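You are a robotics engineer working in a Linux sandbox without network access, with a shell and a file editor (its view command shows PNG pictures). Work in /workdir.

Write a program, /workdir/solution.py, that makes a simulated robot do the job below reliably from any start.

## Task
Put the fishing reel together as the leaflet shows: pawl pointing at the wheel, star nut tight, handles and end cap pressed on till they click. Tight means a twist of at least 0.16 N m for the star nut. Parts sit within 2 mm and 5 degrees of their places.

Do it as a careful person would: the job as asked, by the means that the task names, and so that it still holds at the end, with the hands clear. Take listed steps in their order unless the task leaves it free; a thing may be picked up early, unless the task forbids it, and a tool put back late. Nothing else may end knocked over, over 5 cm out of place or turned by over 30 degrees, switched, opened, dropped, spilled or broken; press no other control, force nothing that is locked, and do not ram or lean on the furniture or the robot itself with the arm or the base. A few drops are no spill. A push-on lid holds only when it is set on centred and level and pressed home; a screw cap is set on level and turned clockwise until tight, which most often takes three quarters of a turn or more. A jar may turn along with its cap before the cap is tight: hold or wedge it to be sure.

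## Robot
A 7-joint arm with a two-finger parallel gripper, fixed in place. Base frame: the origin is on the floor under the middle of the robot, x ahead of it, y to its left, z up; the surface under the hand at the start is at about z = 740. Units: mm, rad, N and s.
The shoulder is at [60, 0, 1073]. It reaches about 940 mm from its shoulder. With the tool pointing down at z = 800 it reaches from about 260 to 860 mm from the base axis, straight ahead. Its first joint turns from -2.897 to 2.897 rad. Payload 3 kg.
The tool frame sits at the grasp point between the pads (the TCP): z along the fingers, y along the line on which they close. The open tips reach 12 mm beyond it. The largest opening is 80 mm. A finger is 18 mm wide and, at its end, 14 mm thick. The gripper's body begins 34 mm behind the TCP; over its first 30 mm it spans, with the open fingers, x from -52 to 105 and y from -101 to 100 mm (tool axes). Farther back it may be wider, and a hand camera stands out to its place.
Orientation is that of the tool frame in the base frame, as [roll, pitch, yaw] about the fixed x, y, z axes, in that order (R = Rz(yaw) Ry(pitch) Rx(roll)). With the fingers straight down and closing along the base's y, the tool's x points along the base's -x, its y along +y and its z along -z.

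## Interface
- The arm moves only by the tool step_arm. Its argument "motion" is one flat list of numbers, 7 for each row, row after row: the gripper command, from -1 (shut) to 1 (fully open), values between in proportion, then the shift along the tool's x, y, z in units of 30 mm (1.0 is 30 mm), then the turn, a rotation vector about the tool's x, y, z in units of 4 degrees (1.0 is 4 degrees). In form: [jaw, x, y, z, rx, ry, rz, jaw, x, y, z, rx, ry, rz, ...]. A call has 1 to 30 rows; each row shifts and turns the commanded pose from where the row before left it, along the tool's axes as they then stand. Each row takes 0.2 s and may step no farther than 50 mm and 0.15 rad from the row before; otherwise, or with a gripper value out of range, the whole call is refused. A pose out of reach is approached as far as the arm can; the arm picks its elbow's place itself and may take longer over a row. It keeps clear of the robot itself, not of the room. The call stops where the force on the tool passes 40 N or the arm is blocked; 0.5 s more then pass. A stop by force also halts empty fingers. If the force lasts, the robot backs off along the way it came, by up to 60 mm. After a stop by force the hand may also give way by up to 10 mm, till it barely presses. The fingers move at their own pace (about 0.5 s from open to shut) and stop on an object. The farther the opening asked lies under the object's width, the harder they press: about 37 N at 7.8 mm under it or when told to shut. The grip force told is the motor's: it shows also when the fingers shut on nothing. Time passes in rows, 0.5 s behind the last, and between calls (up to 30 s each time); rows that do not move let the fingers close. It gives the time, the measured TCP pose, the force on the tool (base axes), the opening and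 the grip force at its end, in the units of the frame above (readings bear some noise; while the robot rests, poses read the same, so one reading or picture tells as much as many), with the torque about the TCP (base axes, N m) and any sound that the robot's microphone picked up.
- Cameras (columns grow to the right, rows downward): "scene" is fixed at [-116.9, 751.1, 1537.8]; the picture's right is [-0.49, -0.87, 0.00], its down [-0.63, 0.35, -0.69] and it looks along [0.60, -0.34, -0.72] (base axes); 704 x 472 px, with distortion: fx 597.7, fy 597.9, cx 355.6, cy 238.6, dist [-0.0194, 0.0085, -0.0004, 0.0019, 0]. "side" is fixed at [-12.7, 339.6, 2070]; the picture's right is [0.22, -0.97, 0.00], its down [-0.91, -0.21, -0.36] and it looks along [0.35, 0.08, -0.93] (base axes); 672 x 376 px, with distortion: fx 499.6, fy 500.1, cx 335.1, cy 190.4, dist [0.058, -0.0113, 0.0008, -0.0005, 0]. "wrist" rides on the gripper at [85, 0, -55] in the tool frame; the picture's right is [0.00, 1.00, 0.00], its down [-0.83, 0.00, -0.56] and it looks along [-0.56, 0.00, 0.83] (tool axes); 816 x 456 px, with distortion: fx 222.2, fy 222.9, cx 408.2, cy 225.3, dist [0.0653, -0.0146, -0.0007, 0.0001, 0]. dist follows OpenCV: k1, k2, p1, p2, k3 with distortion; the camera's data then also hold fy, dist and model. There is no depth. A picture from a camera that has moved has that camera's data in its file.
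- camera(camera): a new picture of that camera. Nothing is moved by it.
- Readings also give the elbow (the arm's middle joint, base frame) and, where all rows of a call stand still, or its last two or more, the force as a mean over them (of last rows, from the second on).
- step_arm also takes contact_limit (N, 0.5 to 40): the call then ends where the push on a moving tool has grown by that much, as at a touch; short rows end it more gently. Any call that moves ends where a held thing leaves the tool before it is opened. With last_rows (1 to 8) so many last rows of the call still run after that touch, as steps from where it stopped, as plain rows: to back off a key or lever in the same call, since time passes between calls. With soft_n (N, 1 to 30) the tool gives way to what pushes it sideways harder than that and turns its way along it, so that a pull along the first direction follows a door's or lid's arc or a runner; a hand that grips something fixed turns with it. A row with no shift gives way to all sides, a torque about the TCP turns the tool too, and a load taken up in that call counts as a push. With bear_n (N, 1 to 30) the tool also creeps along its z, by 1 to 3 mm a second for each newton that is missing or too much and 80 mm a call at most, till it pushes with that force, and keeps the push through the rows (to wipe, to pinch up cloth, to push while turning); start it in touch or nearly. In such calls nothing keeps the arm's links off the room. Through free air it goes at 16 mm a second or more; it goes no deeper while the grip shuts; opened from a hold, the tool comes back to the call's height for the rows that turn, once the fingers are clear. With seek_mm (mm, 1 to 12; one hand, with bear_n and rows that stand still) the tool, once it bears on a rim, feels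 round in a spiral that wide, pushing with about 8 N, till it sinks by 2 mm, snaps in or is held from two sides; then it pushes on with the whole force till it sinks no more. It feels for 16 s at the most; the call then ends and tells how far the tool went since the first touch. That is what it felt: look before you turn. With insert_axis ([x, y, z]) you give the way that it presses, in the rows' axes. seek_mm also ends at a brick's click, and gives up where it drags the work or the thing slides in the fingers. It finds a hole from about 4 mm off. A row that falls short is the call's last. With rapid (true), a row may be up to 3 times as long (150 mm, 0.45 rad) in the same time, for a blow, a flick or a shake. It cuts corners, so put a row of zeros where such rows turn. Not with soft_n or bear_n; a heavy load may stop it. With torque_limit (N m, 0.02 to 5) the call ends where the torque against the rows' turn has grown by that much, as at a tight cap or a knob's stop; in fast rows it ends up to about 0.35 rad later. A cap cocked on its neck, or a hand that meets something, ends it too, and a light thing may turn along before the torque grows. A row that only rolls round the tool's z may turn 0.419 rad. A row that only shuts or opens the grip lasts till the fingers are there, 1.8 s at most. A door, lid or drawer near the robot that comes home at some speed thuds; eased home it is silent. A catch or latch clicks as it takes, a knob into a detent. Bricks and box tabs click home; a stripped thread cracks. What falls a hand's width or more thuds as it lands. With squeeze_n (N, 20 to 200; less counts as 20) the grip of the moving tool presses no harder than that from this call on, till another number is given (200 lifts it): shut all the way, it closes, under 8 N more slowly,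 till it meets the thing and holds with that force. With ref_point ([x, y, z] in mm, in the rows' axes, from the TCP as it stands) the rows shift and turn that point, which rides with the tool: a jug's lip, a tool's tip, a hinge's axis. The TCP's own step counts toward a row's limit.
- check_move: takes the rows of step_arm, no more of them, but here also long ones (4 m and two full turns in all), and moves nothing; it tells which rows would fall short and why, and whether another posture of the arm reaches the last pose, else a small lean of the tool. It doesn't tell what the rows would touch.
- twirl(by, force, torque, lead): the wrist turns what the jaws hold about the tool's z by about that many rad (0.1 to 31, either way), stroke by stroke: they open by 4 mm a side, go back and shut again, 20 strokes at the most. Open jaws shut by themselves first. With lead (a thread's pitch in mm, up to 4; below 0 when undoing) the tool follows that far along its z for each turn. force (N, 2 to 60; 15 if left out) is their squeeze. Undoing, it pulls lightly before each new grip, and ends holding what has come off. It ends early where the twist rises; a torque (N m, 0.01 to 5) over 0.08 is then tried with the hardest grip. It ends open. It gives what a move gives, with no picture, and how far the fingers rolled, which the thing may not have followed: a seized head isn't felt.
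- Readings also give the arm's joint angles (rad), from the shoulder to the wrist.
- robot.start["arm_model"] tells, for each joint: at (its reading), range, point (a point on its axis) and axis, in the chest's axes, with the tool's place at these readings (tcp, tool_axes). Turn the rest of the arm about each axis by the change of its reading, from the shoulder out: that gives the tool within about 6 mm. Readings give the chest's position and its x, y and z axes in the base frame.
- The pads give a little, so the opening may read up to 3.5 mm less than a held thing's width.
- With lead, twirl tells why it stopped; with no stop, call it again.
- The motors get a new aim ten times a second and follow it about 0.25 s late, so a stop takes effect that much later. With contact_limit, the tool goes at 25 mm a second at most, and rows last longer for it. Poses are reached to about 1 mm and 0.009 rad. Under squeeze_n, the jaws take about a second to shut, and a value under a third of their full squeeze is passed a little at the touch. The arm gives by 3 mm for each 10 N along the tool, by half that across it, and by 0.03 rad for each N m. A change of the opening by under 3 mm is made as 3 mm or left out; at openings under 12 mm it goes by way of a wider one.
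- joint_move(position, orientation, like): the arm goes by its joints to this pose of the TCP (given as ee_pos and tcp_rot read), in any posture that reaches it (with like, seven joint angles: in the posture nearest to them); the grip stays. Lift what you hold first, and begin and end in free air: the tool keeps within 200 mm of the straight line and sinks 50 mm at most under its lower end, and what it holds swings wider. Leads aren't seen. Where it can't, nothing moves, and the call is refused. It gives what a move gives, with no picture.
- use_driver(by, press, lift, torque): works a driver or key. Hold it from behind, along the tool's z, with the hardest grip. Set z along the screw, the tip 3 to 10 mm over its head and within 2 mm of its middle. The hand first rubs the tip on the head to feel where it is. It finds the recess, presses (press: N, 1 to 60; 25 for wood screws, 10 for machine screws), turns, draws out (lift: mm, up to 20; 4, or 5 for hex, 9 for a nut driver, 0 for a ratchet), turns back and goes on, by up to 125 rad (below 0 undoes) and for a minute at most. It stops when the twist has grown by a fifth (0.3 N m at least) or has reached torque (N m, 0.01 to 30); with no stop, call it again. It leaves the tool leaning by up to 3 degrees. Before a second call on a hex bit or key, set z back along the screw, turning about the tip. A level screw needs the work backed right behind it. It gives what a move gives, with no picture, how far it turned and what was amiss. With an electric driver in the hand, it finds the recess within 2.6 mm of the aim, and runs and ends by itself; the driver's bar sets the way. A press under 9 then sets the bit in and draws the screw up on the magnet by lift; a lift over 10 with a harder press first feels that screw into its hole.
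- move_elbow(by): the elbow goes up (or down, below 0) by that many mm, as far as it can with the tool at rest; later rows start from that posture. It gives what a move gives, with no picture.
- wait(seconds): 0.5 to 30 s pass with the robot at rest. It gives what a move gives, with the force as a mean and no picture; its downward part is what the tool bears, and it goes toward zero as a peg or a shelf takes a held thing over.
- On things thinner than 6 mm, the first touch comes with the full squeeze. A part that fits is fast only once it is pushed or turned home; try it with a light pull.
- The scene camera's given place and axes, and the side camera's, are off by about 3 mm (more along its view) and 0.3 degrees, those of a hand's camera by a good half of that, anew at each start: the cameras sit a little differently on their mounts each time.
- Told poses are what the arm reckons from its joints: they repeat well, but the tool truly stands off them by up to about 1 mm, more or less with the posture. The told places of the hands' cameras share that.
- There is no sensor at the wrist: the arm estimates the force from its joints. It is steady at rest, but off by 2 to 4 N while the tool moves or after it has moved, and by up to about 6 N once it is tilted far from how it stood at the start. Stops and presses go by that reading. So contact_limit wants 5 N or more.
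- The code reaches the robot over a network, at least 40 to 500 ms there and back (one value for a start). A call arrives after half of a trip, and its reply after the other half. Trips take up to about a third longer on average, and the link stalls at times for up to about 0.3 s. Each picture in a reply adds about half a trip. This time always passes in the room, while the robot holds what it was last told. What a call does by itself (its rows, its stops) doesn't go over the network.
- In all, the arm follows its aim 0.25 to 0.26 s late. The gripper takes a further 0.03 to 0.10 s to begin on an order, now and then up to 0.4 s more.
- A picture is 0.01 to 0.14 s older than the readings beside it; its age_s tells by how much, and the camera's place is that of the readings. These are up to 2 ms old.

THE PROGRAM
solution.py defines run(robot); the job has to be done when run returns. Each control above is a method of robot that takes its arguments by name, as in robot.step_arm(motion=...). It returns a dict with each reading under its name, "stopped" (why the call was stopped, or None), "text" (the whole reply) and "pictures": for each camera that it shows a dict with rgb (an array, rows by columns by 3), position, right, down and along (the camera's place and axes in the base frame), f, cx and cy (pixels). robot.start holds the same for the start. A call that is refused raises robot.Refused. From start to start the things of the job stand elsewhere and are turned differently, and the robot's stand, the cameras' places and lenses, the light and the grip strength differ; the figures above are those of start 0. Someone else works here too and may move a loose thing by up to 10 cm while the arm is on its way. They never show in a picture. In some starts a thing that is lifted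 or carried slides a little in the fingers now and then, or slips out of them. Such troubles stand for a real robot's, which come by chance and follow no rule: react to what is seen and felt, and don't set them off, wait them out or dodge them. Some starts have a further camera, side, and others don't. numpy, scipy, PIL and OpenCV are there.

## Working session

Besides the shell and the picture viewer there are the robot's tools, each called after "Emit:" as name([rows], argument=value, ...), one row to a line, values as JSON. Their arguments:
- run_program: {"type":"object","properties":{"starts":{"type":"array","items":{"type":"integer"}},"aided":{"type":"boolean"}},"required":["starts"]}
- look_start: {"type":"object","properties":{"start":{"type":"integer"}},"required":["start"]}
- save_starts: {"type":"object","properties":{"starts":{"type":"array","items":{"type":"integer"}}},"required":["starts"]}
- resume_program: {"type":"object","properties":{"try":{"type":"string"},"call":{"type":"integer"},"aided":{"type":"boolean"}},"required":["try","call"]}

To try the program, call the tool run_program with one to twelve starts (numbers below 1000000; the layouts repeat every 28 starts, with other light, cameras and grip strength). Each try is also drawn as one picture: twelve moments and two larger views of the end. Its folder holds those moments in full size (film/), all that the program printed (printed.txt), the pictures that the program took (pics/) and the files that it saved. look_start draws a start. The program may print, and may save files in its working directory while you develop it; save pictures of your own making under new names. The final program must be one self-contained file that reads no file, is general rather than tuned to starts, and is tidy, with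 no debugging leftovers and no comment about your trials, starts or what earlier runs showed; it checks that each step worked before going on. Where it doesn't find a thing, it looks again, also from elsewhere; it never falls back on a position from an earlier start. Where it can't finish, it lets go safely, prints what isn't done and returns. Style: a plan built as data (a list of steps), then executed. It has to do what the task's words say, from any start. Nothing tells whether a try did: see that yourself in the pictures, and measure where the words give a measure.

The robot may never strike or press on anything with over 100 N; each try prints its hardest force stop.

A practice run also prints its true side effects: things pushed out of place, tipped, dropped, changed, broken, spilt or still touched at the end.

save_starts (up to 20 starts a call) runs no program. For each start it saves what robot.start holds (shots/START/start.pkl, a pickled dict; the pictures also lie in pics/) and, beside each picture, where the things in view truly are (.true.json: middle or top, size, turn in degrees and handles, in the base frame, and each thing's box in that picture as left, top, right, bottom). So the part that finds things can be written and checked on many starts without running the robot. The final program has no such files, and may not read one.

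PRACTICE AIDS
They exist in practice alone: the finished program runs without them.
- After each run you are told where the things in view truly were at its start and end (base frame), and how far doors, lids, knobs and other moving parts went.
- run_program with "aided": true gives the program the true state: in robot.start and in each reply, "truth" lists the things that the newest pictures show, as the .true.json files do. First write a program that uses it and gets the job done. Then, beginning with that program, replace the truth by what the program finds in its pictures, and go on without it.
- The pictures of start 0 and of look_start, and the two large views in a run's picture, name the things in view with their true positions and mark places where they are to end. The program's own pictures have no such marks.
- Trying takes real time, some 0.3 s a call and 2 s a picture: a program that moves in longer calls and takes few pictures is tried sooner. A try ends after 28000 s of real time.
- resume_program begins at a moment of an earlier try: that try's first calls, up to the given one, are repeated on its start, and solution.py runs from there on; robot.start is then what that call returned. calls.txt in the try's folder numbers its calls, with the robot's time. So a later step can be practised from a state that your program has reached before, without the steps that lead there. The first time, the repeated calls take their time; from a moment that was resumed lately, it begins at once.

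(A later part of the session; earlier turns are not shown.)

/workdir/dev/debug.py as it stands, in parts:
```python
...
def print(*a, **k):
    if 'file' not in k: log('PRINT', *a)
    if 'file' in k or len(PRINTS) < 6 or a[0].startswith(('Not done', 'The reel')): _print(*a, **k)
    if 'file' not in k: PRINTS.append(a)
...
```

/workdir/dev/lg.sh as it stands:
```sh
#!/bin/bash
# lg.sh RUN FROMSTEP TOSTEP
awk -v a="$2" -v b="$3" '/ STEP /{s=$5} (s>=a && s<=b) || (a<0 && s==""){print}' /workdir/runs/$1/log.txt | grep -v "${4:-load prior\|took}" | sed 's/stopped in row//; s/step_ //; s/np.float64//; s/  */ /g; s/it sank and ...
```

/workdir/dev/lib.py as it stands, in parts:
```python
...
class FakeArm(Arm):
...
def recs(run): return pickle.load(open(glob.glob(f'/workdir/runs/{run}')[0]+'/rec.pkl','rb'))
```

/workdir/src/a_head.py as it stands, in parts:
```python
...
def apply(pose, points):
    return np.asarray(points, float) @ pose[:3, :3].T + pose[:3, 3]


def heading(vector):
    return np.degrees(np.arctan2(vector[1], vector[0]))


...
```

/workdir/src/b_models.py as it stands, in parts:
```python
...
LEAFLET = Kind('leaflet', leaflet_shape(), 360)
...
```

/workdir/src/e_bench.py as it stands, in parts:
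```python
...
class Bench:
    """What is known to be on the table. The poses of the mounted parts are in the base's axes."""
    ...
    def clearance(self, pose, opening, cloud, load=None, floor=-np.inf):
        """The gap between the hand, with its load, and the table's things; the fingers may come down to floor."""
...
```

Emit:
run_program(starts=[56,64,69,71,77,78,79,80,81,82,83,84], aided=true)

```text
start 56: the program ran to its end; ended at 685 s after 384 calls; force stops 0; side effects: none; picture: runs/035_start56/film.png
truly, at the start (base frame, mm): toothed click wheel middle [344.0, 559.0, 745.0], turned 113.0 degrees; ball bearing middle [354.0, 764.0, 759.0], turned -45.0 degrees; wooden spool middle [682.0, 403.0, 763.0], turned -46.0 degrees; ball bearing middle [424.0, 693.0, 759.0], turned -45.0 degrees; leather drag washer middle [393.0, 733.0, 757.0], turned -39.0 degrees; black drag collar middle [328.0, 401.0, 744.0], turned -135.0 degrees; red pawl middle [312.0, 633.0, 746.0], turned -130.0 degrees; star nut middle [196.0, 414.0, 746.0], turned 111.0 degrees; brass end cap middle [496.0, 296.0, 749.0], turned -105.0 degrees; cream handle middle [615.0, 274.0, 751.0], turned 30.0 degrees; cream handle middle [453.0, 210.0, 751.0], turned 105.0 degrees
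truly, at the end (base frame, mm): toothed click wheel middle [516.0, 545.0, 785.0], turned 123.0 degrees; ball bearing middle [516.0, 545.0, 839.0], turned -55.0 degrees; wooden spool middle [517.0, 544.0, 818.0], turned -46.0 degrees; ball bearing middle [517.0, 545.0, 794.0], turned -45.0 degrees; leather drag washer middle [516.0, 545.0, 845.0], turned -50.0 degrees; black drag collar middle [516.0, 545.0, 851.0], turned -130.0 degrees; red pawl middle [541.0, 520.0, 782.0], turned -43.0 degrees; star nut middle [516.0, 544.0, 863.0], turned 110.0 degrees; brass end cap middle [516.0, 544.0, 880.0], turned -103.0 degrees; cream handle middle [479.0, 584.0, 840.0], turned 4.0 degrees; cream handle middle [554.0, 505.0, 840.0], turned -81.0 degrees
handle on the right pin: the handle slipped out of the fingers
The reel is put together.
clock 684.9 real 887 cpu 56

start 64: the program ran to its end; ended at 835 s after 443 calls; force stops 0; side effects: none; picture: runs/035_start64/film.png
truly, at the start (base frame, mm): toothed click wheel middle [457.0, 555.0, 745.0], turned -169.0 degrees; ball bearing middle [424.0, 693.0, 759.0], turned -45.0 degrees; wooden spool middle [767.0, 353.0, 763.0], turned 82.0 degrees; ball bearing middle [495.0, 622.0, 759.0], turned -45.0 degrees; leather drag washer middle [461.0, 661.0, 757.0], turned -47.0 degrees; black drag collar middle [354.0, 699.0, 744.0], turned 169.0 degrees; red pawl middle [276.0, 493.0, 746.0], turned 64.0 degrees; star nut middle [363.0, 480.0, 746.0], turned 128.0 degrees; brass end cap middle [497.0, 240.0, 749.0], turned 84.0 degrees; cream handle middle [431.0, 307.0, 751.0], turned 99.0 degrees; cream handle middle [618.0, 288.0, 751.0], turned 60.0 degrees
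truly, at the end (base frame, mm): toothed click wheel middle [587.0, 474.0, 785.0], turned 169.0 degrees; ball bearing middle [587.0, 474.0, 839.0], turned -66.0 degrees; wooden spool middle [587.0, 474.0, 818.0], turned 136.0 degrees; ball bearing middle [587.0, 474.0, 794.0], turned -47.0 degrees; leather drag washer middle [587.0, 474.0, 845.0], turned -65.0 degrees; black drag collar middle [587.0, 474.0, 851.0], turned -173.0 degrees; red pawl middle [612.0, 450.0, 782.0], turned -45.0 degrees; star nut middle [587.0, 474.0, 862.0], turned 100.0 degrees; brass end cap middle [587.0, 474.0, 880.0], turned 87.0 degrees; cream handle middle [549.0, 512.0, 839.0], turned 149.0 degrees; cream handle middle [626.0, 436.0, 840.0], turned -58.0 degrees
collar on the spindle: the collar slipped out of the fingers
handle on the right pin: the part has not clicked home
The reel is put together.
clock 835.2 real 920 cpu 66

start 69: the program ran to its end; ended at 1018 s after 595 calls; force stops 0; side effects: none; picture: runs/035_start69/film.png
truly, at the start (base frame, mm): toothed click wheel middle [627.0, 135.0, 745.0], turned -171.0 degrees; ball bearing middle [690.0, 240.0, 759.0], turned -90.0 degrees; wooden spool middle [684.0, -317.0, 763.0], turned -165.0 degrees; ball bearing middle [690.0, 140.0, 759.0], turned -90.0 degrees; leather drag washer middle [701.0, 189.0, 757.0], turned -90.0 degrees; black drag collar middle [502.0, 94.0, 744.0], turned 6.0 degrees; red pawl middle [568.0, 113.0, 746.0], turned 86.0 degrees; star nut middle [586.0, 288.0, 746.0], turned -32.0 degrees; brass end cap middle [522.0, -193.0, 749.0], turned -125.0 degrees; cream handle middle [543.0, -306.0, 751.0], turned 22.0 degrees; cream handle middle [450.0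, -284.0, 751.0], turned 100.0 degrees
truly, at the end (base frame, mm): toothed click wheel middle [650.0, -30.0, 785.0], turned -154.0 degrees; ball bearing middle [650.0, -30.0, 794.0], turned -135.0 degrees; wooden spool middle [650.0, -30.0, 818.0], turned -91.0 degrees; ball bearing middle [650.0, -30.0, 839.0], turned -121.0 degrees; leather drag washer middle [650.0, -30.0, 845.0], turned -107.0 degrees; black drag collar middle [650.0, -30.0, 851.0], turned 4.0 degrees; red pawl middle [650.0, -64.0, 782.0], turned -91.0 degrees; star nut middle [650.0, -30.0, 863.0], turned 2.0 degrees; brass end cap middle [650.0, -30.0, 880.0], turned -121.0 degrees; cream handle middle [649.0, -84.0, 840.0], turned -139.0 degrees; cream handle middle [651.0, 24.0, 840.0], turned 123.0 degrees
click wheel on the spindle: the click wheel slipped out of the fingers
click wheel on the spindle: the click wheel slipped out of the fingers
pawl on the pawl pin: the pawl slipped out of the fingers
pawl on the pawl pin: the fingers did not close on the pawl
spool on the spindle: the spool slipped out of the fingers
The reel is put together.
clock 1018.3 real 1153 cpu 102

start 71: the program ran to its end; ended at 747 s after 371 calls; force stops 0; side effects: none; picture: runs/035_start71/film.png
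truly, at the start (base frame, mm): toothed click wheel middle [670.0, 74.0, 745.0], turned 36.0 degrees; ball bearing middle [740.0, 190.0, 759.0], turned -90.0 degrees; wooden spool middle [823.0, -419.0, 763.0], turned 44.0 degrees; ball bearing middle [740.0, 90.0, 759.0], turned -90.0 degrees; leather drag washer middle [740.0, 140.0, 757.0], turned -90.0 degrees; black drag collar middle [557.0, -75.0, 744.0], turned -69.0 degrees; red pawl middle [585.0, 70.0, 746.0], turned 90.0 degrees; star nut middle [475.0, 154.0, 746.0], turned 102.0 degrees; brass end cap middle [539.0, -172.0, 749.0], turned 95.0 degrees; cream handle middle [475.0, -125.0, 751.0], turned 177.0 degrees; cream handle middle [619.0, -373.0, 751.0], turned -50.0 degrees
truly, at the end (base frame, mm): toothed click wheel middle [700.0, -80.0, 785.0], turned 21.0 degrees; ball bearing middle [700.0, -80.0, 794.0], turned -105.0 degrees; wooden spool middle [700.0, -81.0, 818.0], turned -90.0 degrees; ball bearing middle [700.0, -80.0, 839.0], turned -120.0 degrees; leather drag washer middle [700.0, -80.0, 845.0], turned -90.0 degrees; black drag collar middle [700.0, -80.0, 851.0], turned -68.0 degrees; red pawl middle [700.0, -114.0, 782.0], turned -90.0 degrees; star nut middle [700.0, -80.0, 863.0], turned 110.0 degrees; brass end cap middle [700.0, -80.0, 880.0], turned 100.0 degrees; cream handle middle [700.0, -135.0, 840.0], turned -121.0 degrees; cream handle middle [700.0, -27.0, 840.0], turned 125.0 degrees
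The reel is put together.
clock 747.1 real 957 cpu 58

start 77: the program ran to its end; ended at 697 s after 354 calls; force stops 0; side effects: none; picture: runs/035_start77/film.png
truly, at the start (base frame, mm): toothed click wheel middle [296.0, 583.0, 745.0], turned 164.0 degrees; ball bearing middle [318.0, 799.0, 759.0], turned -45.0 degrees; wooden spool middle [710.0, 396.0, 763.0], turned -35.0 degrees; ball bearing middle [389.0, 728.0, 759.0], turned -45.0 degrees; leather drag washer middle [356.0, 767.0, 757.0], turned -51.0 degrees; black drag collar middle [276.0, 670.0, 744.0], turned -125.0 degrees; red pawl middle [265.0, 489.0, 746.0], turned -180.0 degrees; star nut middle [127.0, 790.0, 746.0], turned 104.0 degrees; brass end cap middle [464.0, 428.0, 749.0], turned 130.0 degrees; cream handle middle [481.0, 364.0, 751.0], turned 50.0 degrees; cream handle middle [630.0, 269.0, 751.0], turned -70.0 degrees
truly, at the end (base frame, mm): toothed click wheel middle [481.0, 579.0, 785.0], turned 140.0 degrees; ball bearing middle [481.0, 580.0, 794.0], turned -68.0 degrees; wooden spool middle [481.0, 579.0, 818.0], turned -46.0 degrees; ball bearing middle [481.0, 580.0, 839.0], turned -73.0 degrees; leather drag washer middle [480.0, 580.0, 845.0], turned -63.0 degrees; black drag collar middle [481.0, 580.0, 851.0], turned -138.0 degrees; red pawl middle [506.0, 555.0, 782.0], turned -46.0 degrees; star nut middle [481.0, 580.0, 862.0], turned 49.0 degrees; brass end cap middle [481.0, 580.0, 880.0], turned 129.0 degrees; cream handle middle [518.0, 540.0, 840.0], turned -72.0 degrees; cream handle middle [444.0, 618.0, 839.0], turned 170.0 degrees
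handle on the left pin: the part has not clicked home
The reel is put together.
clock 696.5 real 942 cpu 54

start 78: the program ran to its end; ended at 700 s after 353 calls; force stops 0; side effects: none; picture: runs/035_start78/film.png
truly, at the start (base frame, mm): toothed click wheel middle [533.0, 104.0, 745.0], turned -62.0 degrees; ball bearing middle [690.0, 240.0, 759.0], turned -90.0 degrees; wooden spool middle [771.0, -357.0, 763.0], turned 96.0 degrees; ball bearing middle [690.0, 148.0, 758.0], turned -94.0 degrees; leather drag washer middle [698.0, 195.0, 757.0], turned -100.0 degrees; black drag collar middle [445.0, 194.0, 744.0], turned -69.0 degrees; red pawl middle [607.0, 161.0, 746.0], turned 133.0 degrees; star nut middle [494.0, 262.0, 746.0], turned -111.0 degrees; brass end cap middle [457.0, -165.0, 749.0], turned 65.0 degrees; cream handle middle [557.0, -157.0, 751.0], turned -81.0 degrees; cream handle middle [428.0, -243.0, 751.0], turned 175.0 degrees
truly, at the end (base frame, mm): toothed click wheel middle [650.0, -30.0, 785.0], turned -121.0 degrees; ball bearing middle [650.0, -30.0, 794.0], turned -120.0 degrees; wooden spool middle [650.0, -30.0, 818.0], turned 91.0 degrees; ball bearing middle [650.0, -30.0, 838.0], turned -27.0 degrees; leather drag washer middle [650.0, -29.0, 844.0], turned 171.0 degrees; black drag collar middle [650.0, -30.0, 851.0], turned -84.0 degrees; red pawl middle [650.0, -64.0, 782.0], turned -90.0 degrees; star nut middle [650.0, -30.0, 862.0], turned -120.0 degrees; brass end cap middle [650.0, -30.0, 880.0], turned 70.0 degrees; cream handle middle [651.0, -84.0, 840.0], turned -100.0 degrees; cream handle middle [649.0, 24.0, 840.0], turned 120.0 degrees; reel leaflet middle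 [868.0, -35.0, 873.0], turned -94.0 degrees
The reel is put together.
clock 699.6 real 883 cpu 63

start 79: the program ran to its end; ended at 738 s after 399 calls; force stops 0; side effects: none; picture: runs/035_start79/film.png
truly, at the start (base frame, mm): toothed click wheel middle [792.0, 26.0, 745.0], turned -129.0 degrees; ball bearing middle [740.0, 190.0, 759.0], turned -90.0 degrees; wooden spool middle [698.0, -315.0, 763.0], turned -63.0 degrees; ball bearing middle [740.0, 90.0, 759.0], turned -90.0 degrees; leather drag washer middle [740.0, 140.0, 757.0], turned -90.0 degrees; black drag collar middle [571.0, -102.0, 744.0], turned 75.0 degrees; red pawl middle [604.0, 94.0, 746.0], turned 111.0 degrees; star nut middle [643.0, 194.0, 746.0], turned 24.0 degrees; brass end cap middle [561.0, -262.0, 749.0], turned -123.0 degrees; cream handle middle [499.0, -288.0, 751.0], turned 7.0 degrees; cream handle middle [556.0, -443.0, 751.0], turned 12.0 degrees
truly, at the end (base frame, mm): toothed click wheel middle [700.0, -80.0, 785.0], turned -109.0 degrees; ball bearing middle [700.0, -80.0, 794.0], turned -120.0 degrees; wooden spool middle [700.0, -80.0, 817.0], turned -91.0 degrees; ball bearing middle [700.0, -80.0, 839.0], turned -39.0 degrees; leather drag washer middle [700.0, -80.0, 845.0], turned -89.0 degrees; black drag collar middle [700.0, -80.0, 851.0], turned 60.0 degrees; red pawl middle [700.0, -115.0, 782.0], turned -90.0 degrees; star nut middle [700.0, -80.0, 862.0], turned 0.0 degrees; brass end cap middle [700.0, -80.0, 880.0], turned -118.0 degrees; cream handle middle [699.0, -134.0, 840.0], turned -98.0 degrees; cream handle middle [701.0, -26.0, 840.0], turned 144.0 degrees
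The reel is put together.
clock 737.9 real 911 cpu 63

start 80: the program ran to its end; ended at 705 s after 371 calls; force stops 0; side effects: none; picture: runs/035_start80/film.png
truly, at the start (base frame, mm): toothed click wheel middle [530.0, -358.0, 745.0], turned -96.0 degrees; ball bearing middle [658.0, -318.0, 759.0], turned -135.0 degrees; wooden spool middle [298.0, -682.0, 763.0], turned -9.0 degrees; ball bearing middle [587.0, -389.0, 759.0], turned -135.0 degrees; leather drag washer middle [631.0, -366.0, 757.0], turned -138.0 degrees; black drag collar middle [284.0, -325.0, 744.0], turned -141.0 degrees; red pawl middle [400.0, -317.0, 746.0], turned 118.0 degrees; star nut middle [520.0, -198.0, 746.0], turned -71.0 degrees; brass end cap middle [203.0, -364.0, 749.0], turned 126.0 degrees; cream handle middle [153.0, -448.0, 751.0], turned 96.0 degrees; cream handle middle [110.0, -581.0, 751.0], turned -11.0 degrees
truly, at the end (base frame, mm): toothed click wheel middle [439.0, -480.0, 785.0], turned -106.0 degrees; ball bearing middle [439.0, -481.0, 794.0], turned -163.0 degrees; wooden spool middle [438.0, -482.0, 817.0], turned 46.0 degrees; ball bearing middle [439.0, -481.0, 839.0], turned -164.0 degrees; leather drag washer middle [439.0, -481.0, 845.0], turned -148.0 degrees; black drag collar middle [439.0, -480.0, 851.0], turned -148.0 degrees; red pawl middle [414.0, -505.0, 782.0], turned -135.0 degrees; star nut middle [438.0, -481.0, 862.0], turned -100.0 degrees; brass end cap middle [438.0, -481.0, 880.0], turned 137.0 degrees; cream handle middle [476.0, -443.0, 840.0], turned 79.0 degrees; cream handle middle [401.0, -521.0, 840.0], turned 165.0 degrees
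The reel is put together.
clock 705.0 real 973 cpu 53

start 81: the program ran to its end; ended at 767 s after 384 calls; force stops 0; side effects: none; picture: runs/035_start81/film.png
truly, at the start (base frame, mm): toothed click wheel middle [611.0, 124.0, 745.0], turned -95.0 degrees; ball bearing middle [690.0, 240.0, 759.0], turned -90.0 degrees; wooden spool middle [698.0, -227.0, 763.0], turned -175.0 degrees; ball bearing middle [690.0, 140.0, 759.0], turned -90.0 degrees; leather drag washer middle [690.0, 190.0, 757.0], turned -90.0 degrees; black drag collar middle [650.0, 341.0, 744.0], turned 88.0 degrees; red pawl middle [490.0, -15.0, 746.0], turned -68.0 degrees; star nut middle [369.0, 224.0, 746.0], turned -47.0 degrees; brass end cap middle [476.0, -138.0, 749.0], turned 139.0 degrees; cream handle middle [403.0, -134.0, 751.0], turned -40.0 degrees; cream handle middle [427.0, -275.0, 751.0], turned -170.0 degrees
truly, at the end (base frame, mm): toothed click wheel middle [650.0, -30.0, 785.0], turned -111.0 degrees; ball bearing middle [650.0, -30.0, 839.0], turned -113.0 degrees; wooden spool middle [650.0, -30.0, 818.0], turned -90.0 degrees; ball bearing middle [650.0, -30.0, 794.0], turned -119.0 degrees; leather drag washer middle [650.0, -29.0, 845.0], turned -110.0 degrees; black drag collar middle [650.0, -30.0, 851.0], turned 70.0 degrees; red pawl middle [650.0, -65.0, 782.0], turned -91.0 degrees; star nut middle [650.0, -30.0, 862.0], turned -60.0 degrees; brass end cap middle [650.0, -30.0, 880.0], turned 144.0 degrees; cream handle middle [650.0, 24.0, 840.0], turned 111.0 degrees; cream handle middle [650.0, -84.0, 840.0], turned -120.0 degrees
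pawl on the pawl pin: no pose for setting the pawl on the pawl pin is in reach
The reel is put together.
clock 767.3 real 1030 cpu 58

start 82: the program ran to its end; ended at 668 s after 371 calls; force stops 0; side effects: none; picture: runs/035_start82/film.png
truly, at the start (base frame, mm): toothed click wheel middle [465.0, 531.0, 745.0], turned -79.0 degrees; ball bearing middle [424.0, 693.0, 759.0], turned -45.0 degrees; wooden spool middle [816.0, 270.0, 763.0], turned -15.0 degrees; ball bearing middle [495.0, 622.0, 759.0], turned -45.0 degrees; leather drag washer middle [462.0, 669.0, 756.0], turned -46.0 degrees; black drag collar middle [396.0, 477.0, 744.0], turned -149.0 degrees; red pawl middle [245.0, 519.0, 746.0], turned -137.0 degrees; star nut middle [339.0, 563.0, 746.0], turned -14.0 degrees; brass end cap middle [608.0, 267.0, 749.0], turned -26.0 degrees; cream handle middle [667.0, 340.0, 751.0], turned 132.0 degrees; cream handle middle [597.0, 128.0, 751.0], turned 138.0 degrees
truly, at the end (base frame, mm): toothed click wheel middle [587.0, 474.0, 785.0], turned -158.0 degrees; ball bearing middle [587.0, 473.0, 794.0], turned -101.0 degrees; wooden spool middle [587.0, 473.0, 818.0], turned -44.0 degrees; ball bearing middle [587.0, 474.0, 839.0], turned -79.0 degrees; leather drag washer middle [586.0, 474.0, 845.0], turned -125.0 degrees; black drag collar middle [587.0, 474.0, 851.0], turned -152.0 degrees; red pawl middle [612.0, 450.0, 782.0], turned -45.0 degrees; star nut middle [587.0, 474.0, 863.0], turned -20.0 degrees; brass end cap middle [587.0, 474.0, 880.0], turned -38.0 degrees; cream handle middle [549.0, 511.0, 840.0], turned 162.0 degrees; cream handle middle [626.0, 436.0, 840.0], turned -82.0 degrees
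The reel is put together.
clock 668.1 real 858 cpu 57

start 83: the program ran to its end; ended at 682 s after 364 calls; force stops 0; side effects: none; picture: runs/035_start83/film.png
truly, at the start (base frame, mm): toothed click wheel middle [645.0, 200.0, 745.0], turned 18.0 degrees; ball bearing middle [740.0, 240.0, 759.0], turned -90.0 degrees; wooden spool middle [747.0, -220.0, 763.0], turned 58.0 degrees; ball bearing middle [740.0, 140.0, 759.0], turned -90.0 degrees; leather drag washer middle [740.0, 190.0, 757.0], turned -90.0 degrees; black drag collar middle [437.0, 178.0, 744.0], turned 38.0 degrees; red pawl middle [506.0, 68.0, 746.0], turned 111.0 degrees; star nut middle [646.0, 119.0, 746.0], turned 0.0 degrees; brass end cap middle [574.0, -88.0, 749.0], turned -52.0 degrees; cream handle middle [561.0, -232.0, 751.0], turned 12.0 degrees; cream handle middle [493.0, -254.0, 751.0], turned -177.0 degrees
truly, at the end (base frame, mm): toothed click wheel middle [700.0, -30.0, 785.0], turned -13.0 degrees; ball bearing middle [700.0, -30.0, 794.0], turned -120.0 degrees; wooden spool middle [700.0, -30.0, 817.0], turned 91.0 degrees; ball bearing middle [700.0, -30.0, 839.0], turned -120.0 degrees; leather drag washer middle [700.0, -29.0, 845.0], turned -104.0 degrees; black drag collar middle [700.0, -30.0, 851.0], turned 23.0 degrees; red pawl middle [700.0, -64.0, 782.0], turned -88.0 degrees; star nut middle [700.0, -30.0, 863.0], turned 50.0 degrees; brass end cap middle [700.0, -30.0, 880.0], turned -64.0 degrees; cream handle middle [702.0, -84.0, 840.0], turned -100.0 degrees; cream handle middle [699.0, 24.0, 840.0], turned 120.0 degrees
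The reel is put together.
clock 682.0 real 856 cpu 57

start 84: the program ran to its end; ended at 723 s after 354 calls; force stops 0; side effects: none; picture: runs/035_start84/film.png
truly, at the start (base frame, mm): toothed click wheel middle [344.0, 559.0, 745.0], turned 113.0 degrees; ball bearing middle [354.0, 764.0, 759.0], turned -45.0 degrees; wooden spool middle [682.0, 402.0, 763.0], turned -46.0 degrees; ball bearing middle [424.0, 693.0, 759.0], turned -45.0 degrees; leather drag washer middle [393.0, 733.0, 757.0], turned -39.0 degrees; black drag collar middle [328.0, 401.0, 744.0], turned -135.0 degrees; red pawl middle [312.0, 633.0, 746.0], turned -130.0 degrees; star nut middle [196.0, 414.0, 746.0], turned 111.0 degrees; brass end cap middle [496.0, 296.0, 749.0], turned -105.0 degrees; cream handle middle [615.0, 274.0, 751.0], turned 30.0 degrees; cream handle middle [453.0, 209.0, 751.0], turned 105.0 degrees
truly, at the end (base frame, mm): toothed click wheel middle [516.0, 544.0, 785.0], turned 119.0 degrees; ball bearing middle [516.0, 545.0, 839.0], turned -71.0 degrees; wooden spool middle [517.0, 544.0, 818.0], turned -45.0 degrees; ball bearing middle [516.0, 544.0, 794.0], turned -49.0 degrees; leather drag washer middle [516.0, 545.0, 845.0], turned -52.0 degrees; black drag collar middle [516.0, 545.0, 851.0], turned -130.0 degrees; red pawl middle [540.0, 520.0, 782.0], turned -44.0 degrees; star nut middle [516.0, 544.0, 863.0], turned 110.0 degrees; brass end cap middle [516.0, 544.0, 880.0], turned -95.0 degrees; cream handle middle [478.0, 582.0, 840.0], turned -180.0 degrees; cream handle middle [555.0, 506.0, 840.0], turned -81.0 degrees
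The reel is put together.
clock 723.0 real 1014 cpu 50
```

```bash
cd /workdir; ls runs/035_start78; grep -n "survey base" runs/035_start78/log.txt; W=150 dev/lg.sh 035_start78 -1 10 | grep " F \[" | awk '{print}' | grep -v "w 1[45]\.\|w 0\." | cut -c1-110 | head -40; python3 - <<'E'
import json,glob
for f in glob.glob('/workdir/shots/22/pics/*.true.json')[:1]:
    d=json.load(open(f)); print([t for t in (d if isinstance(d,list) else d.get('things',[])) if 'leaf' in t['name']])
E
```

```text
calls.txt
film
film.png
log.txt
pics
printed.txt
rec.pkl
solution.py
2: 20 p7 27s survey base [651.3 -29.3 740. ] -0.0 leaflet [122.7   1.7   0. ] {'spool': 1, ' wheel': 1, 'pawl': 1, 'earing': 2, 'washer': 1, 'collar': 1, 'ar nut': 1, 'handle': 3, 'nd cap': 1} cam [0.3 0.2 0.4]
 60 p13 104s [650.2 -71.8 794.8] F [-1.5 0.3 2. ] w 13.2 3: TOUCH 
 80 p17 132s [650.9 -29. 892.5] F [-0.4 -0.5 2.2] w 24.8 10: TOUCH 
 81 p17 139s [651.6 -29.8 890.5] F [ 0.1 -0.5 1. ] w 24.8 3: SANK 
 82 p17 141s [651.8 -29.8 890.1] F [-0.4 -0.3 1.8] w 24.8 9: TOUCH 
151 p27 253s [650.4 -29.4 892.2] F [0.1 0.4 2. ] w 24.6 10: TOUCH 
152 p27 261s [649.8 -29.6 889.8] F [0.3 0.1 2. ] w 24.6 3: SANK 
153 p27 264s [651.2 -30. 887.7] F [-0.3 0. 1.7] w 24.6 11: TOUCH 
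180 p31 300s [699.4 199.8 765.9] F [ 1.3 -0.1 1.3] w 40.6 5: TOUCH 
228 p40 372s [650.2 -29.4 878.6] F [ 1.7 -2.1 2.6] w 42.8 6: TOUCH 
237 p42 432s twirl [649.7 -29.8 875.2] F [-0.6 0.9 0.9] w 64.8 12.566
238 p42 485s twirl [649.9 -30.1 872.6] F [0.1 1.2 1. ] w 65.0 12.566
239 p42 546s twirl [649.4 -29.7 870.6] F [-1.2 1.1 0.1] w 65.0 the twist at the wrist rose to the torque asked
249 p44 562s [ 557.5 -151.5 753.6] F [-1.1 2.2 2. ] w 33.0 6: TOUCH 
254 p44 572s [ 550.1 -225.7 753.7] F [-0.1 1.4 2.3] w 21.2 14: TOUCH 
264 p45 585s [ 551.7 -229.9 755.3] F [0. 0.9 2.7] w 33.2 6: TOUCH 
273 p46 599s [649.4 -88.3 847.6] F [-1.4 1.1 3.4] w 21.6 5: TOUCH 
298 p51 628s [ 436.4 -243.3 755.2] F [-1.3 0.8 1.9] w 32.8 6: TOUCH 
307 p52 644s [646.9 28.4 849. ] F [ 0.1 -1.6 2.2] w 21.2 6: TOUCH 
338 p58 684s [651. -29.9 886.9] F [-0.3 0.9 1.8] w 17.0 3: TOUCH 
[]
```

```bash
cd /workdir && W=150 dev/lg.sh 035_start77 9 9 | grep -v "measure\|plan grasp\|base \[" | head -30; echo; W=150 dev/lg.sh 035_start64 8 8 | grep -v "measure\|plan grasp\|base \[" | tail -28; echo; W=150 dev/lg.sh 035_start81 1 1 | head -14
```

```text
281 p47 589s STEP 9 handle on the left pin
281 p47 589s plan viewing None 
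289 p48 601s [626.7 276.4 755.9] F [ 0.2 -0.7 1.6] w 32.8 6: TOUCH 
292 p48 604s plan mounting [437.7 617.6 847. -10. 55.2] 
294 p49 610s load [0.24, 0.54] [15.2 -0.5 21.3] [445. 615.4 876.9] lean 8 ERR [-1. -0.6 -1.1] tilt 14
295 p49 610s plan mounting [437. 618.2 849.6 -10. 47.5] 
297 p50 613s load [0.54, 0.55] [15. -0.5 21.3] [442.6 617.2 877.6] lean 0 ERR [-1.4 -0.8 -1.4] tilt 7
299 p50 617s [436.2 619.2 865.3] F [ 2. -0.1 0.6] w 21.0 10: TOUCH 
299 p50 617s seek from [-0.5 0.5 -0.6]
301 p51 637s load [0.48, 0.35] [14.1 0.3 20.8] [443.1 619.6 838.7] lean 1 ERR [ 0.1 -0.4 -0.3] tilt 1
301 p51 637s release [ 1. 2.1 -17.3]
304 p52 640s inspect 0.58 1.2 [442.7 618.1 840.7] lean 0 ERR [-1.3 0.1 -0.3] tilt 0
305 p52 640s plan pressing [442.2 616.4 867. 50. 0. ] 
311 p52 649s [441.4 617.7 866.8] F [-1.3 0.3 10. ] w 0.0 
312 p52 650s [440.8 618.8 866.5] F [-1.4 1.1 14.2] w 0.0 ['heard: snap'] 
313 p52 652s pressed -0.5
314 p53 652s inspect 0.32 12.1 [439.3 612.9 851.6] lean 1 ERR [-4.7 -5.1 12.6] tilt 0
314 p53 652s PRINT handle on the left pin: the part has not clicked home
315 p53 652s plan viewing [438.5 613.4 916.5 60. 0. ] 
317 p54 654s inspect 0.61 2.5 [442.3 616.4 842. ] lean 2 ERR [-1.7 -1.6 3. ] tilt 0
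318 p55 654s inspect 0.6 2.8 [442.3 616.4 842.3] lean 1 ERR [-1.7 -1.6 3.3] tilt 0
319 p56 654s inspect 0.63 2.9 [442.3 616.3 842.4] lean 1 ERR [-1.7 -1.7 3.4] tilt 0
320 p56 654s plan viewing [480.1 578.3 926. 60. 0. ] 

292 p48 620s STEP 8 handle on the right pin
300 p49 633s [614.8 280.8 752.1] F [-0.1 1.5 2.7] w 33.0 6: TOUCH 
303 p49 635s plan parking [600. 225. 752.4 0. 2.3] 
306 p49 644s [599.4 225. 752.3] F [0.9 1. 2.9] w 21.4 14: TOUCH 
306 p49 644s release [ -4.5 -210.2 -88.5]
316 p50 661s [601. 230.7 755.1] F [2.5 1.1 3.3] w 32.6 6: TOUCH 
319 p50 663s plan mounting [627. 431.9 846.5 100. 54.9] 
321 p51 669s load [0.43, 0.57] [16.7 0. 16.6] [626.8 435.4 877.1] lean 2 ERR [ 0.8 -0.6 -0.9] tilt 3
326 p52 677s load [0.55, 0.62] [16.8 -0. 16.6] [626.1 434.9 839.4] lean 1 ERR [ 0.1 -0.1 -0.6] tilt 3
326 p52 677s release [ 0.7 -0.2 -16.6]
329 p53 680s inspect 0.58 -0.1 [625.6 435.9 839.4] lean 2 ERR [-0.4 0.9 -0.6] tilt 1
330 p53 680s plan pressing [625.3 435.3 867. 40. 0. ] 
337 p53 691s [625.6 435.8 867.1] F [1.1 0.2 9.9] w 0.0 
338 p53 692s [626. 436.4 866.6] F [-0.6 -0.7 12.8] w 0.0 
339 p53 693s [625.8 436.5 866.1] F [-0.1 0. 15.1] w 0.0 
340 p53 694s [626.7 436.2 865.4] F [-0.8 -0.3 16.8] w 0.0 ['heard: snap'] 
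341 p53 696s pressed -1.6
342 p54 696s inspect 0.39 8.1 [622.7 431.8 847.6] lean 1 ERR [-4.3 -5.2 8.6] tilt 1
342 p54 696s PRINT handle on the right pin: the part has not clicked home
343 p54 696s plan viewing [622.9 431.8 916.5 30. 0. ] 
345 p55 699s inspect 0.52 2.7 [624.3 434.1 842.2] lean 3 ERR [-2.7 -2.9 3.2] tilt 1
346 p56 699s inspect 0.58 1.8 [625.1 434.5 841.3] lean 3 ERR [-1.9 -2.5 2.3] tilt 1
347 p57 699s inspect 0.55 2.0 [625.1 434.5 841.5] lean 3 ERR [-1.9 -2.5 2.5] tilt 1
348 p57 699s plan viewing [587. 472.8 926. 30. 0. ] 

 39 p11 74s STEP 1 pawl on the pawl pin
 39 p11 74s plan grasp None (True,)
 40 p11 74s plan grasp [493.2 -21.8 760.4 -69.4 0. ] (False,)
 42 p12 79s measure pawl 0.58 [490.9 -15.8 746. ] lean 0 ERR [ 0.9 -0.8 0. ] tilt 0 dyaw 1.0 yaw 112
 42 p12 79s plan grasp None (True,)
 43 p12 79s plan grasp [493.5 -21.8 759.5 -67. 0. ] (False,)
 49 p12 87s plan parking [475. 125. 759.1 0. 0.1] 
 51 p12 95s [474.5 124.7 759.3] F [ 0.9 -3.4 -2. ] w 12.8 13: TOUCH 
 51 p12 95s release [-176.2 195.9 -45.3]
 54 p12 97s plan grasp [474.6 124.7 759.7 180.5 27.9] (True,)
 56 p13 104s measure pawl 0.77 [466.4 121.8 746. ] lean 0 ERR [-0.6 -1.2 0. ] tilt 0 dyaw 0.6 yaw -166
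 57 p13 104s plan grasp [472.7 123.4 759.5 194.6 28. ] (True,)
 59 p14 106s measure pawl 0.76 [466.2 121.8 746. ] lean 0 ERR [-0.8 -1.2 0. ] tilt 0 dyaw 0.1 yaw -166
 60 p14 106s plan grasp [472.5 123.4 759.5 194.1 28. ] (True,)
```

```bash
cd /workdir/dev && export OMP_NUM_THREADS=1; cat > t39.py <<'E'
from lib import *
R=recs('035_start78'); r=R[-1]; L=r['leaflet']; print(L[:3,3],heading(L[:,0]),apply(L,[95,0,133]))
for r in R:
    t=[t for t in r['truth'] if 'leaf' in t['name']]
    if t: print(r['pic'],r['step'],t[0]['centre'],t[0]['yaw'],end=' | ')
print()
# smallest planned gap to the leaflet at each look
for r in R:
    if r['leaflet'] is None or r['tag']!='look': continue
    a=FakeArm(r); cloud=apply(r['leaflet'],LEAFLET.shape.skin); g=Bench().clearance(a.pose,r['opening'],cloud,floor=750)
    if g<30: print(r['pic'],r['step'],a.pose,round(g))
E
python3 t39.py; W=150 ./lg.sh 035_start78 -1 10 | grep "plan" | grep -v None | awk '{print $2,$5,$6,$7,$8,$9,$10,$11}' | tr '\n' '|' | cut -c1-2200
```

```text
[774.04 -27.67 740.  ] -4.796298944907558 [868.71 -35.61 873.  ]
4 None [868.0, -35.0, 873.0] -94.0 | 6 None [868.0, -35.0, 873.0] -94.0 | 7 None [868.0, -35.0, 873.0] -94.0 | 7 0 [868.0, -35.0, 873.0] -94.0 | 8 0 [868.0, -35.0, 873.0] -94.0 | 9 0 [868.0, -35.0, 873.0] -94.0 | 10 0 [868.0, -35.0, 873.0] -94.0 | 11 0 [868.0, -35.0, 873.0] -94.0 | 11 1 [868.0, -35.0, 873.0] -94.0 | 12 1 [868.0, -35.0, 873.0] -94.0 | 13 1 [868.0, -35.0, 873.0] -94.0 | 14 1 [868.0, -35.0, 873.0] -94.0 | 15 1 [868.0, -35.0, 873.0] -94.0 | 15 2 [868.0, -35.0, 873.0] -94.0 | 16 2 [868.0, -35.0, 873.0] -94.0 | 17 2 [868.0, -35.0, 873.0] -94.0 | 18 2 [868.0, -35.0, 873.0] -94.0 | 19 2 [868.0, -35.0, 873.0] -94.0 | 19 3 [868.0, -35.0, 873.0] -94.0 | 20 3 [868.0, -35.0, 873.0] -94.0 | 21 3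 [868.0, -35.0, 873.0] -94.0 | 22 3 [868.0, -35.0, 873.0] -94.0 | 23 3 [868.0, -35.0, 873.0] -94.0 | 23 4 [868.0, -35.0, 873.0] -94.0 | 24 4 [868.0, -35.0, 873.0] -94.0 | 25 4 [868.0, -35.0, 873.0] -94.0 | 26 4 [868.0, -35.0, 873.0] -94.0 | 27 4 [868.0, -35.0, 873.0] -94.0 | 28 4 [868.0, -35.0, 873.0] -94.0 | 29 4 [868.0, -35.0, 873.0] -94.0 | 29 5 [868.0, -35.0, 873.0] -94.0 | 30 5 [868.0, -35.0, 873.0] -94.0 | 31 5 [868.0, -35.0, 873.0] -94.0 | 32 5 [868.0, -35.0, 873.0] -94.0 | 33 5 [868.0, -35.0, 873.0] -94.0 | 34 5 [868.0, -35.0, 873.0] -94.0 | 34 6 [868.0, -35.0, 873.0] -94.0 | 36 6 [868.0, -35.0, 873.0] -94.0 | 37 6 [868.0, -35.0, 873.0] -94.0 | 38 6 [868.0, -35.0, 873.0] -94.0 | 38 7 [868.0, -35.0, 873.0] -94.0 | 40 7 [868.0, -35.0, 873.0] -94.0 | 41 7 [868.0, -35.0, 873.0] -94.0 | 42 7 [868.0, -35.0, 873.0] -94.0 | 43 7 [868.0, -35.0, 873.0] -94.0 | 43 8 [868.0, -35.0, 873.0] -94.0 | 44 8 [868.0, -35.0, 873.0] -94.0 | 45 8 [868.0, -35.0, 873.0] -94.0 | 46 8 [868.0, -35.0, 873.0] -94.0 | 47 8 [868.0, -35.0, 873.0] -94.0 | 48 8 [868.0, -35.0, 873.0] -94.0 | 49 8 [868.0, -35.0, 873.0] -94.0 | 50 8 [868.0, -35.0, 873.0] -94.0 | 50 9 [868.0, -35.0, 873.0] -94.0 | 52 9 [868.0, -35.0, 873.0] -94.0 | 53 9 [868.0, -35.0, 873.0] -94.0 | 54 9 [868.0, -35.0, 873.0] -94.0 | 55 9 [868.0, -35.0, 873.0] -94.0 | 56 9 [868.0, -35.0, 873.0] -94.0 | 56 10 [868.0, -35.0, 873.0] -94.0 | 57 10 [868.0, -35.0, 873.0] -94.0 | 58 10 [868.0, -35.0, 873.0] -94.0 | 59 10 [868.0, -35.0, 873.0] -94.0 | 60 10 [868.0, -35.0, 873.0] -94.0 | 61 10 [868.0, -35.0, 873.0] -94.0 | 
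20 3 [ 771.   -358.6   839.4   -23.62   23.89] 20
24 4 [691.8  151.2  820.4  -89.72 -32.09] 28
p7 grasp [533.7 105.7 753.5 60. 0. ]|p8 grasp [533.6 104.3 753.5 60. 0. ]|p8 mounting [651. -29.3 849. 0. 0.5] |p11 grasp [603.7 168.5 760.5 -47.2 28. ]|p12 grasp [602.8 167.4 759.5 -48.1 26. ]|p12 mounting [650.1 -71.1 794.4 90. 26.1] |p15 grasp [690.5 243. 768.5 30. 0. ]|p16 grasp [690.2 240.5 769. 30. 0. ]|p16 mounting [651.2 -29.3 849. 0. -0. ]|p19 pressing [650.3 -29.3 849. 0. 0. ]|p19 pressing [652.3 -27.6 812.8 40. -47. ]|p19 grasp [691. 150.6 765. -90. -32. ]|p19 grasp [ 556.1 -150.1 755.5 101. 12.|p19 grasp [ 771.2 -358.2 785.1 -23.5 24.|p20 grasp [ 771.6 -356.5 786.2 -24.3 24.2]|p20 mounting [649.8 -29. 849. -30.1 23.7] |p23 grasp [691. 150.6 765. -90. -32. ]|p24 grasp [690.6 151.1 767.4 -83.3 15.1] (True,)|p25 grasp [688.1 150.7 768.6 -53.7 0.4] (True,)|p26 grasp [690.3 152.8 766.6 -83. 22.3] (True,)|p26 mounting [650.1 -29.3 849.1 -10. -3.7] |p29 pressing [650.1 -28.8 855. -10. 0. ]|p29 grasp [699.4 196.7 761. 0. 0. ]|p30 grasp [698.4 199.7 767.1 91.9 -28. ]|p31 grasp [699.1 199.6 766. 88.8 -26.5] (True,)|p31 mounting [649. -28.8 855.7 0. 0.1] |p34 grasp [446. 195.8 753.5 15. 0. ]|p35 grasp [445.6 194.1 753.5 15. -0. ]|p35 mounting [650.4 -29.3 860.1 0. 0.1] |p38 grasp [494.6 264.7 753.5 9.6 0. ]|p39 grasp [493.9 262.6 753.5 9.4 0. ]|p39 mounting [650. -29.2 869.3 0. -0.4] |p43 grasp [ 556.1 -150.1 755.5 101. 12.|p44 grasp [ 557.2 -151.2 754.9 99.4 8.|p44 parking [ 550. -225. 753.8 30. 5.2]|p44 grasp [ 550.4 -225.5 757.6 30.3 -34.9]|p45 grasp [ 551.9 -229.4 757.5 27.3 -32.5]|p45 mounting [648.8 -86.4 846.3 60. 55. ]|p48 pressing [651.2 -83.7 867. 0. 0. ]|p49 viewing [650.3 -29.1 926. 0. 0. ]|p50 grasp [ 434.7 -243.4 757.5 -3.3 -32.5]|p51 grasp [ 436. -243.4 757.5 -5.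 -32.5]|p51 mounting [647.1 28.2 847. -60. 55.3] |p54 pressing [648.5 25.1 867. 0. 0. ]|p55 viewing [650.3 -29.4 926. 0. 0. ]|p56 grasp [ 455.9 -165.2 753.6 -15. 0.|p57 grasp [ 457.1 -164.4 754.5 -15. -0.|p57 mounting [650.8 -29.4 885.4 -10. 0. ]|p60 pressing [650.2 -29.1 901. -10. 0. ]|
```

View /workdir/runs/035_start78/film.png

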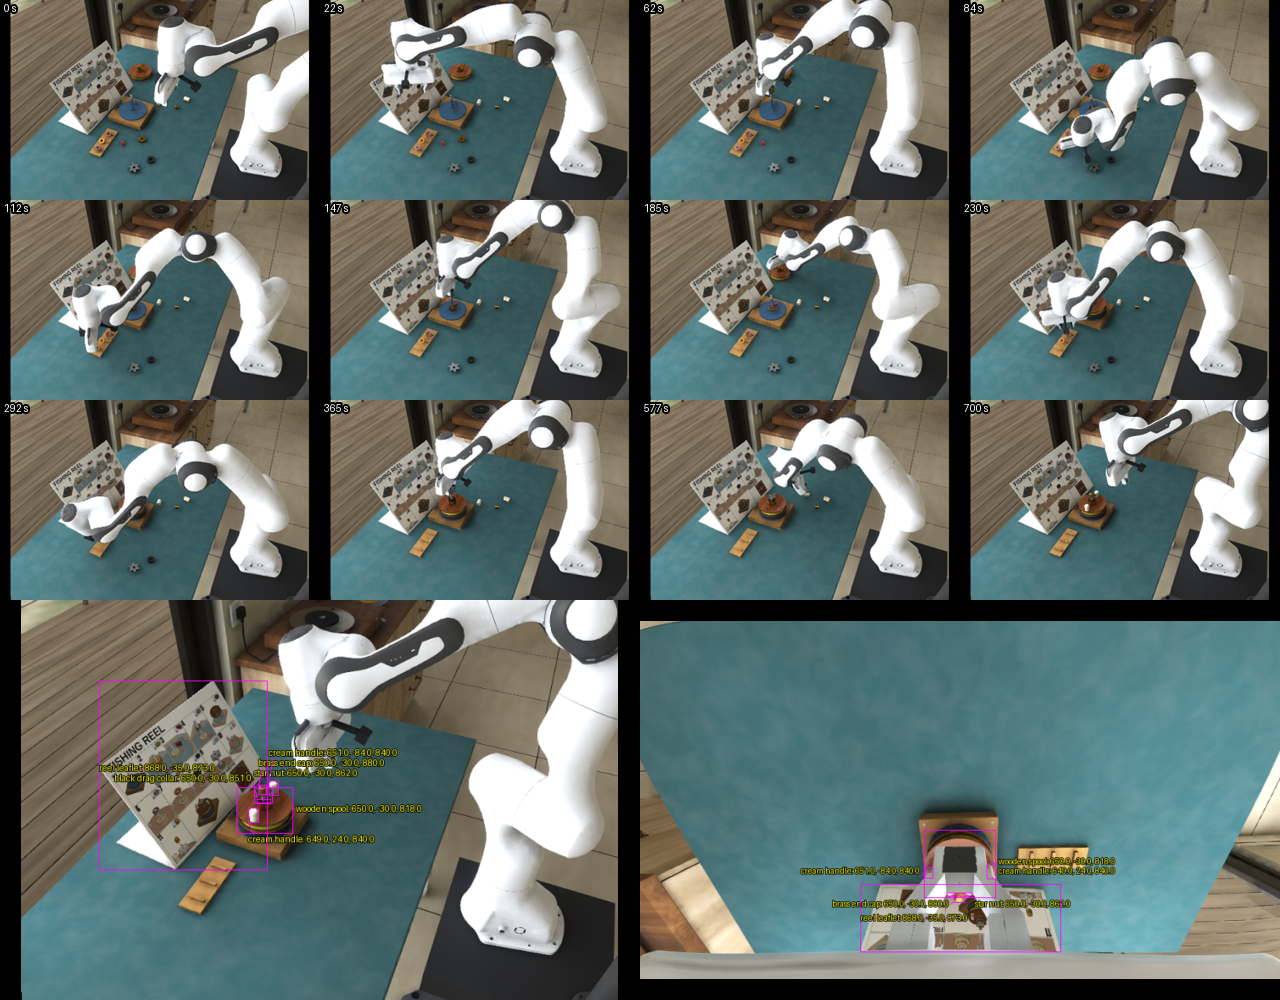

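```bash
cd /workdir/dev && export OMP_NUM_THREADS=1; cat > t40.py <<'E'
from lib import *
L=pickle.load(open('layouts.pkl','rb'))
B,Lf=L[22]; print('layout 22',Lf[:3,3],heading(Lf[:,0]))
for d in sorted(glob.glob('/workdir/runs/0[23]*_*')):
    try: R=recs(d.split('/')[-1])
    except Exception: continue
    s=int(d.split('start')[-1]); R=[r for r in R if r['leaflet'] is not None]
    if not R: continue
    l=R[-1]['leaflet']; Lf=L[s%28][1]; T={(tuple(t['centre']),t['yaw']) for r in R for t in r['truth'] if 'leaf' in t['name']}
    dd=np.linalg.norm((l-Lf)[:2,3])
    if dd>8 or T: print(d[-11:],s%28,round(dd),round(heading(l[:,0])-heading(Lf[:,0]),1),T)
E
python3 t40.py; grep -l leaflet /workdir/shots/*/pics/*.true.json | wc -l; ls /workdir/shots/*/pics/*.true.json | wc -l
```

```text
layout 22 [ 861.83 -136.85  740.  ] 9.870125899957694
024_start23 23 6 0.2 {((939.0, -148.0, 873.0), -89.0)}
024_start27 27 8 0.0 {((964.0, -13.0, 873.0), -90.0)}
/024_start5 5 7 -0.2 {((1000.0, 38.0, 873.0), -88.0)}
025_start33 5 9 -0.1 {((1000.0, 38.0, 873.0), -88.0)}
025_start36 8 4 0.1 {((759.0, 659.0, 873.0), -45.0)}
025_start40 12 13 4.4 {((959.0, 44.0, 873.0), -89.0)}
025_start44 16 7 -0.1 {((720.0, 662.0, 873.0), -52.0)}
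025_start45 17 33 0.1 {((873.0, 84.0, 873.0), -90.0)}
025_start54 26 13 3.8 {((719.0, 667.0, 873.0), -47.0)}
026_start44 16 7 -0.1 {((720.0, 662.0, 873.0), -52.0)}
027_start44 16 7 -0.1 {((720.0, 662.0, 873.0), -52.0)}
028_start44 16 7 -0.1 {((720.0, 662.0, 873.0), -52.0)}
029_start57 1 55 -0.4 {((906.0, 225.0, 873.0), -90.0)}
029_start58 2 8 3.5 {((823.0, 576.0, 873.0), -42.0)}
029_start59 3 2 0.0 {((956.0, -17.0, 873.0), -91.0)}
029_start62 6 18 4.3 {((809.0, 612.0, 873.0), -44.0)}
029_start63 7 6 0.0 {((871.0, 221.0, 873.0), -83.0)}
029_start65 9 14 0.5 {((946.0, -16.0, 873.0), -90.0)}
029_start66 10 9 1.9 {((595.0, 772.0, 873.0), -43.0)}
029_start69 13 110 -5.2 {((895.0, 107.0, 873.0), -94.0)}
029_start70 14 2 -0.7 {((908.0, -53.0, 873.0), -98.0)}
029_start71 15 6 -0.0 {((941.0, 34.0, 873.0), -94.0)}
029_start74 18 44 -0.8 {((883.0, 3.0, 873.0), -97.0)}
029_start75 19 5 -0.1 {((797.0, 635.0, 873.0), -44.0)}
031_start44 16 7 -0.1 {((720.0, 662.0, 873.0), -52.0)}
032_start44 16 7 -0.1 {((720.0, 662.0, 873.0), -52.0)}
033_start44 16 7 -0.1 {((720.0, 662.0, 873.0), -52.0)}
034_start56 0 4 -0.2 {((674.0, 707.0, 873.0), -49.0)}
034_start58 2 8 3.5 {((823.0, 576.0, 873.0), -42.0)}
034_start60 4 27 0.2 {((699.0, 727.0, 873.0), -45.0)}
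034_start61 5 9 -0.3 {((1000.0, 38.0, 873.0), -88.0)}
034_start64 8 4 0.1 {((759.0, 659.0, 873.0), -45.0)}
034_start67 11 8 1.0 {((871.0, 113.0, 873.0), -93.0)}
034_start68 12 14 4.0 {((959.0, 44.0, 873.0), -89.0)}
034_start69 13 162 -4.0 {((895.0, 107.0, 873.0), -94.0)}
034_start71 15 5 0.1 {((941.0, 34.0, 873.0), -94.0)}
034_start72 16 4 0.2 {((719.0, 662.0, 873.0), -52.0)}
034_start73 17 30 0.3 {((873.0, 84.0, 873.0), -90.0)}
034_start76 20 17 0.3 {((772.0, 651.0, 873.0), -46.0)}
035_start56 0 4 -0.2 {((674.0, 707.0, 873.0), -49.0)}
035_start64 8 4 0.0 {((759.0, 659.0, 873.0), -45.0)}
035_start69 13 109 -5.0 {((895.0, 107.0, 873.0), -94.0)}
035_start71 15 5 0.1 {((941.0, 34.0, 873.0), -94.0)}
035_start77 21 38 -0.0 {((583.0, 810.0, 873.0), -43.0)}
035_start78 22 140 -14.7 {((868.0, -35.0, 873.0), -94.0)}
035_start79 23 5 1.7 {((939.0, -148.0, 873.0), -89.0)}
035_start80 24 13 0.4 {((623.0, -660.0, 873.0), -135.0)}
035_start81 25 30 0.4 {((893.0, -46.0, 873.0), -90.0)}
035_start82 26 15 3.8 {((719.0, 667.0, 873.0), -47.0)}
035_start83 27 6 0.0 {((964.0, -13.0, 873.0), -90.0)}
035_start84 0 4 -0.2 {((674.0, 707.0, 873.0), -49.0)}
0
120
```

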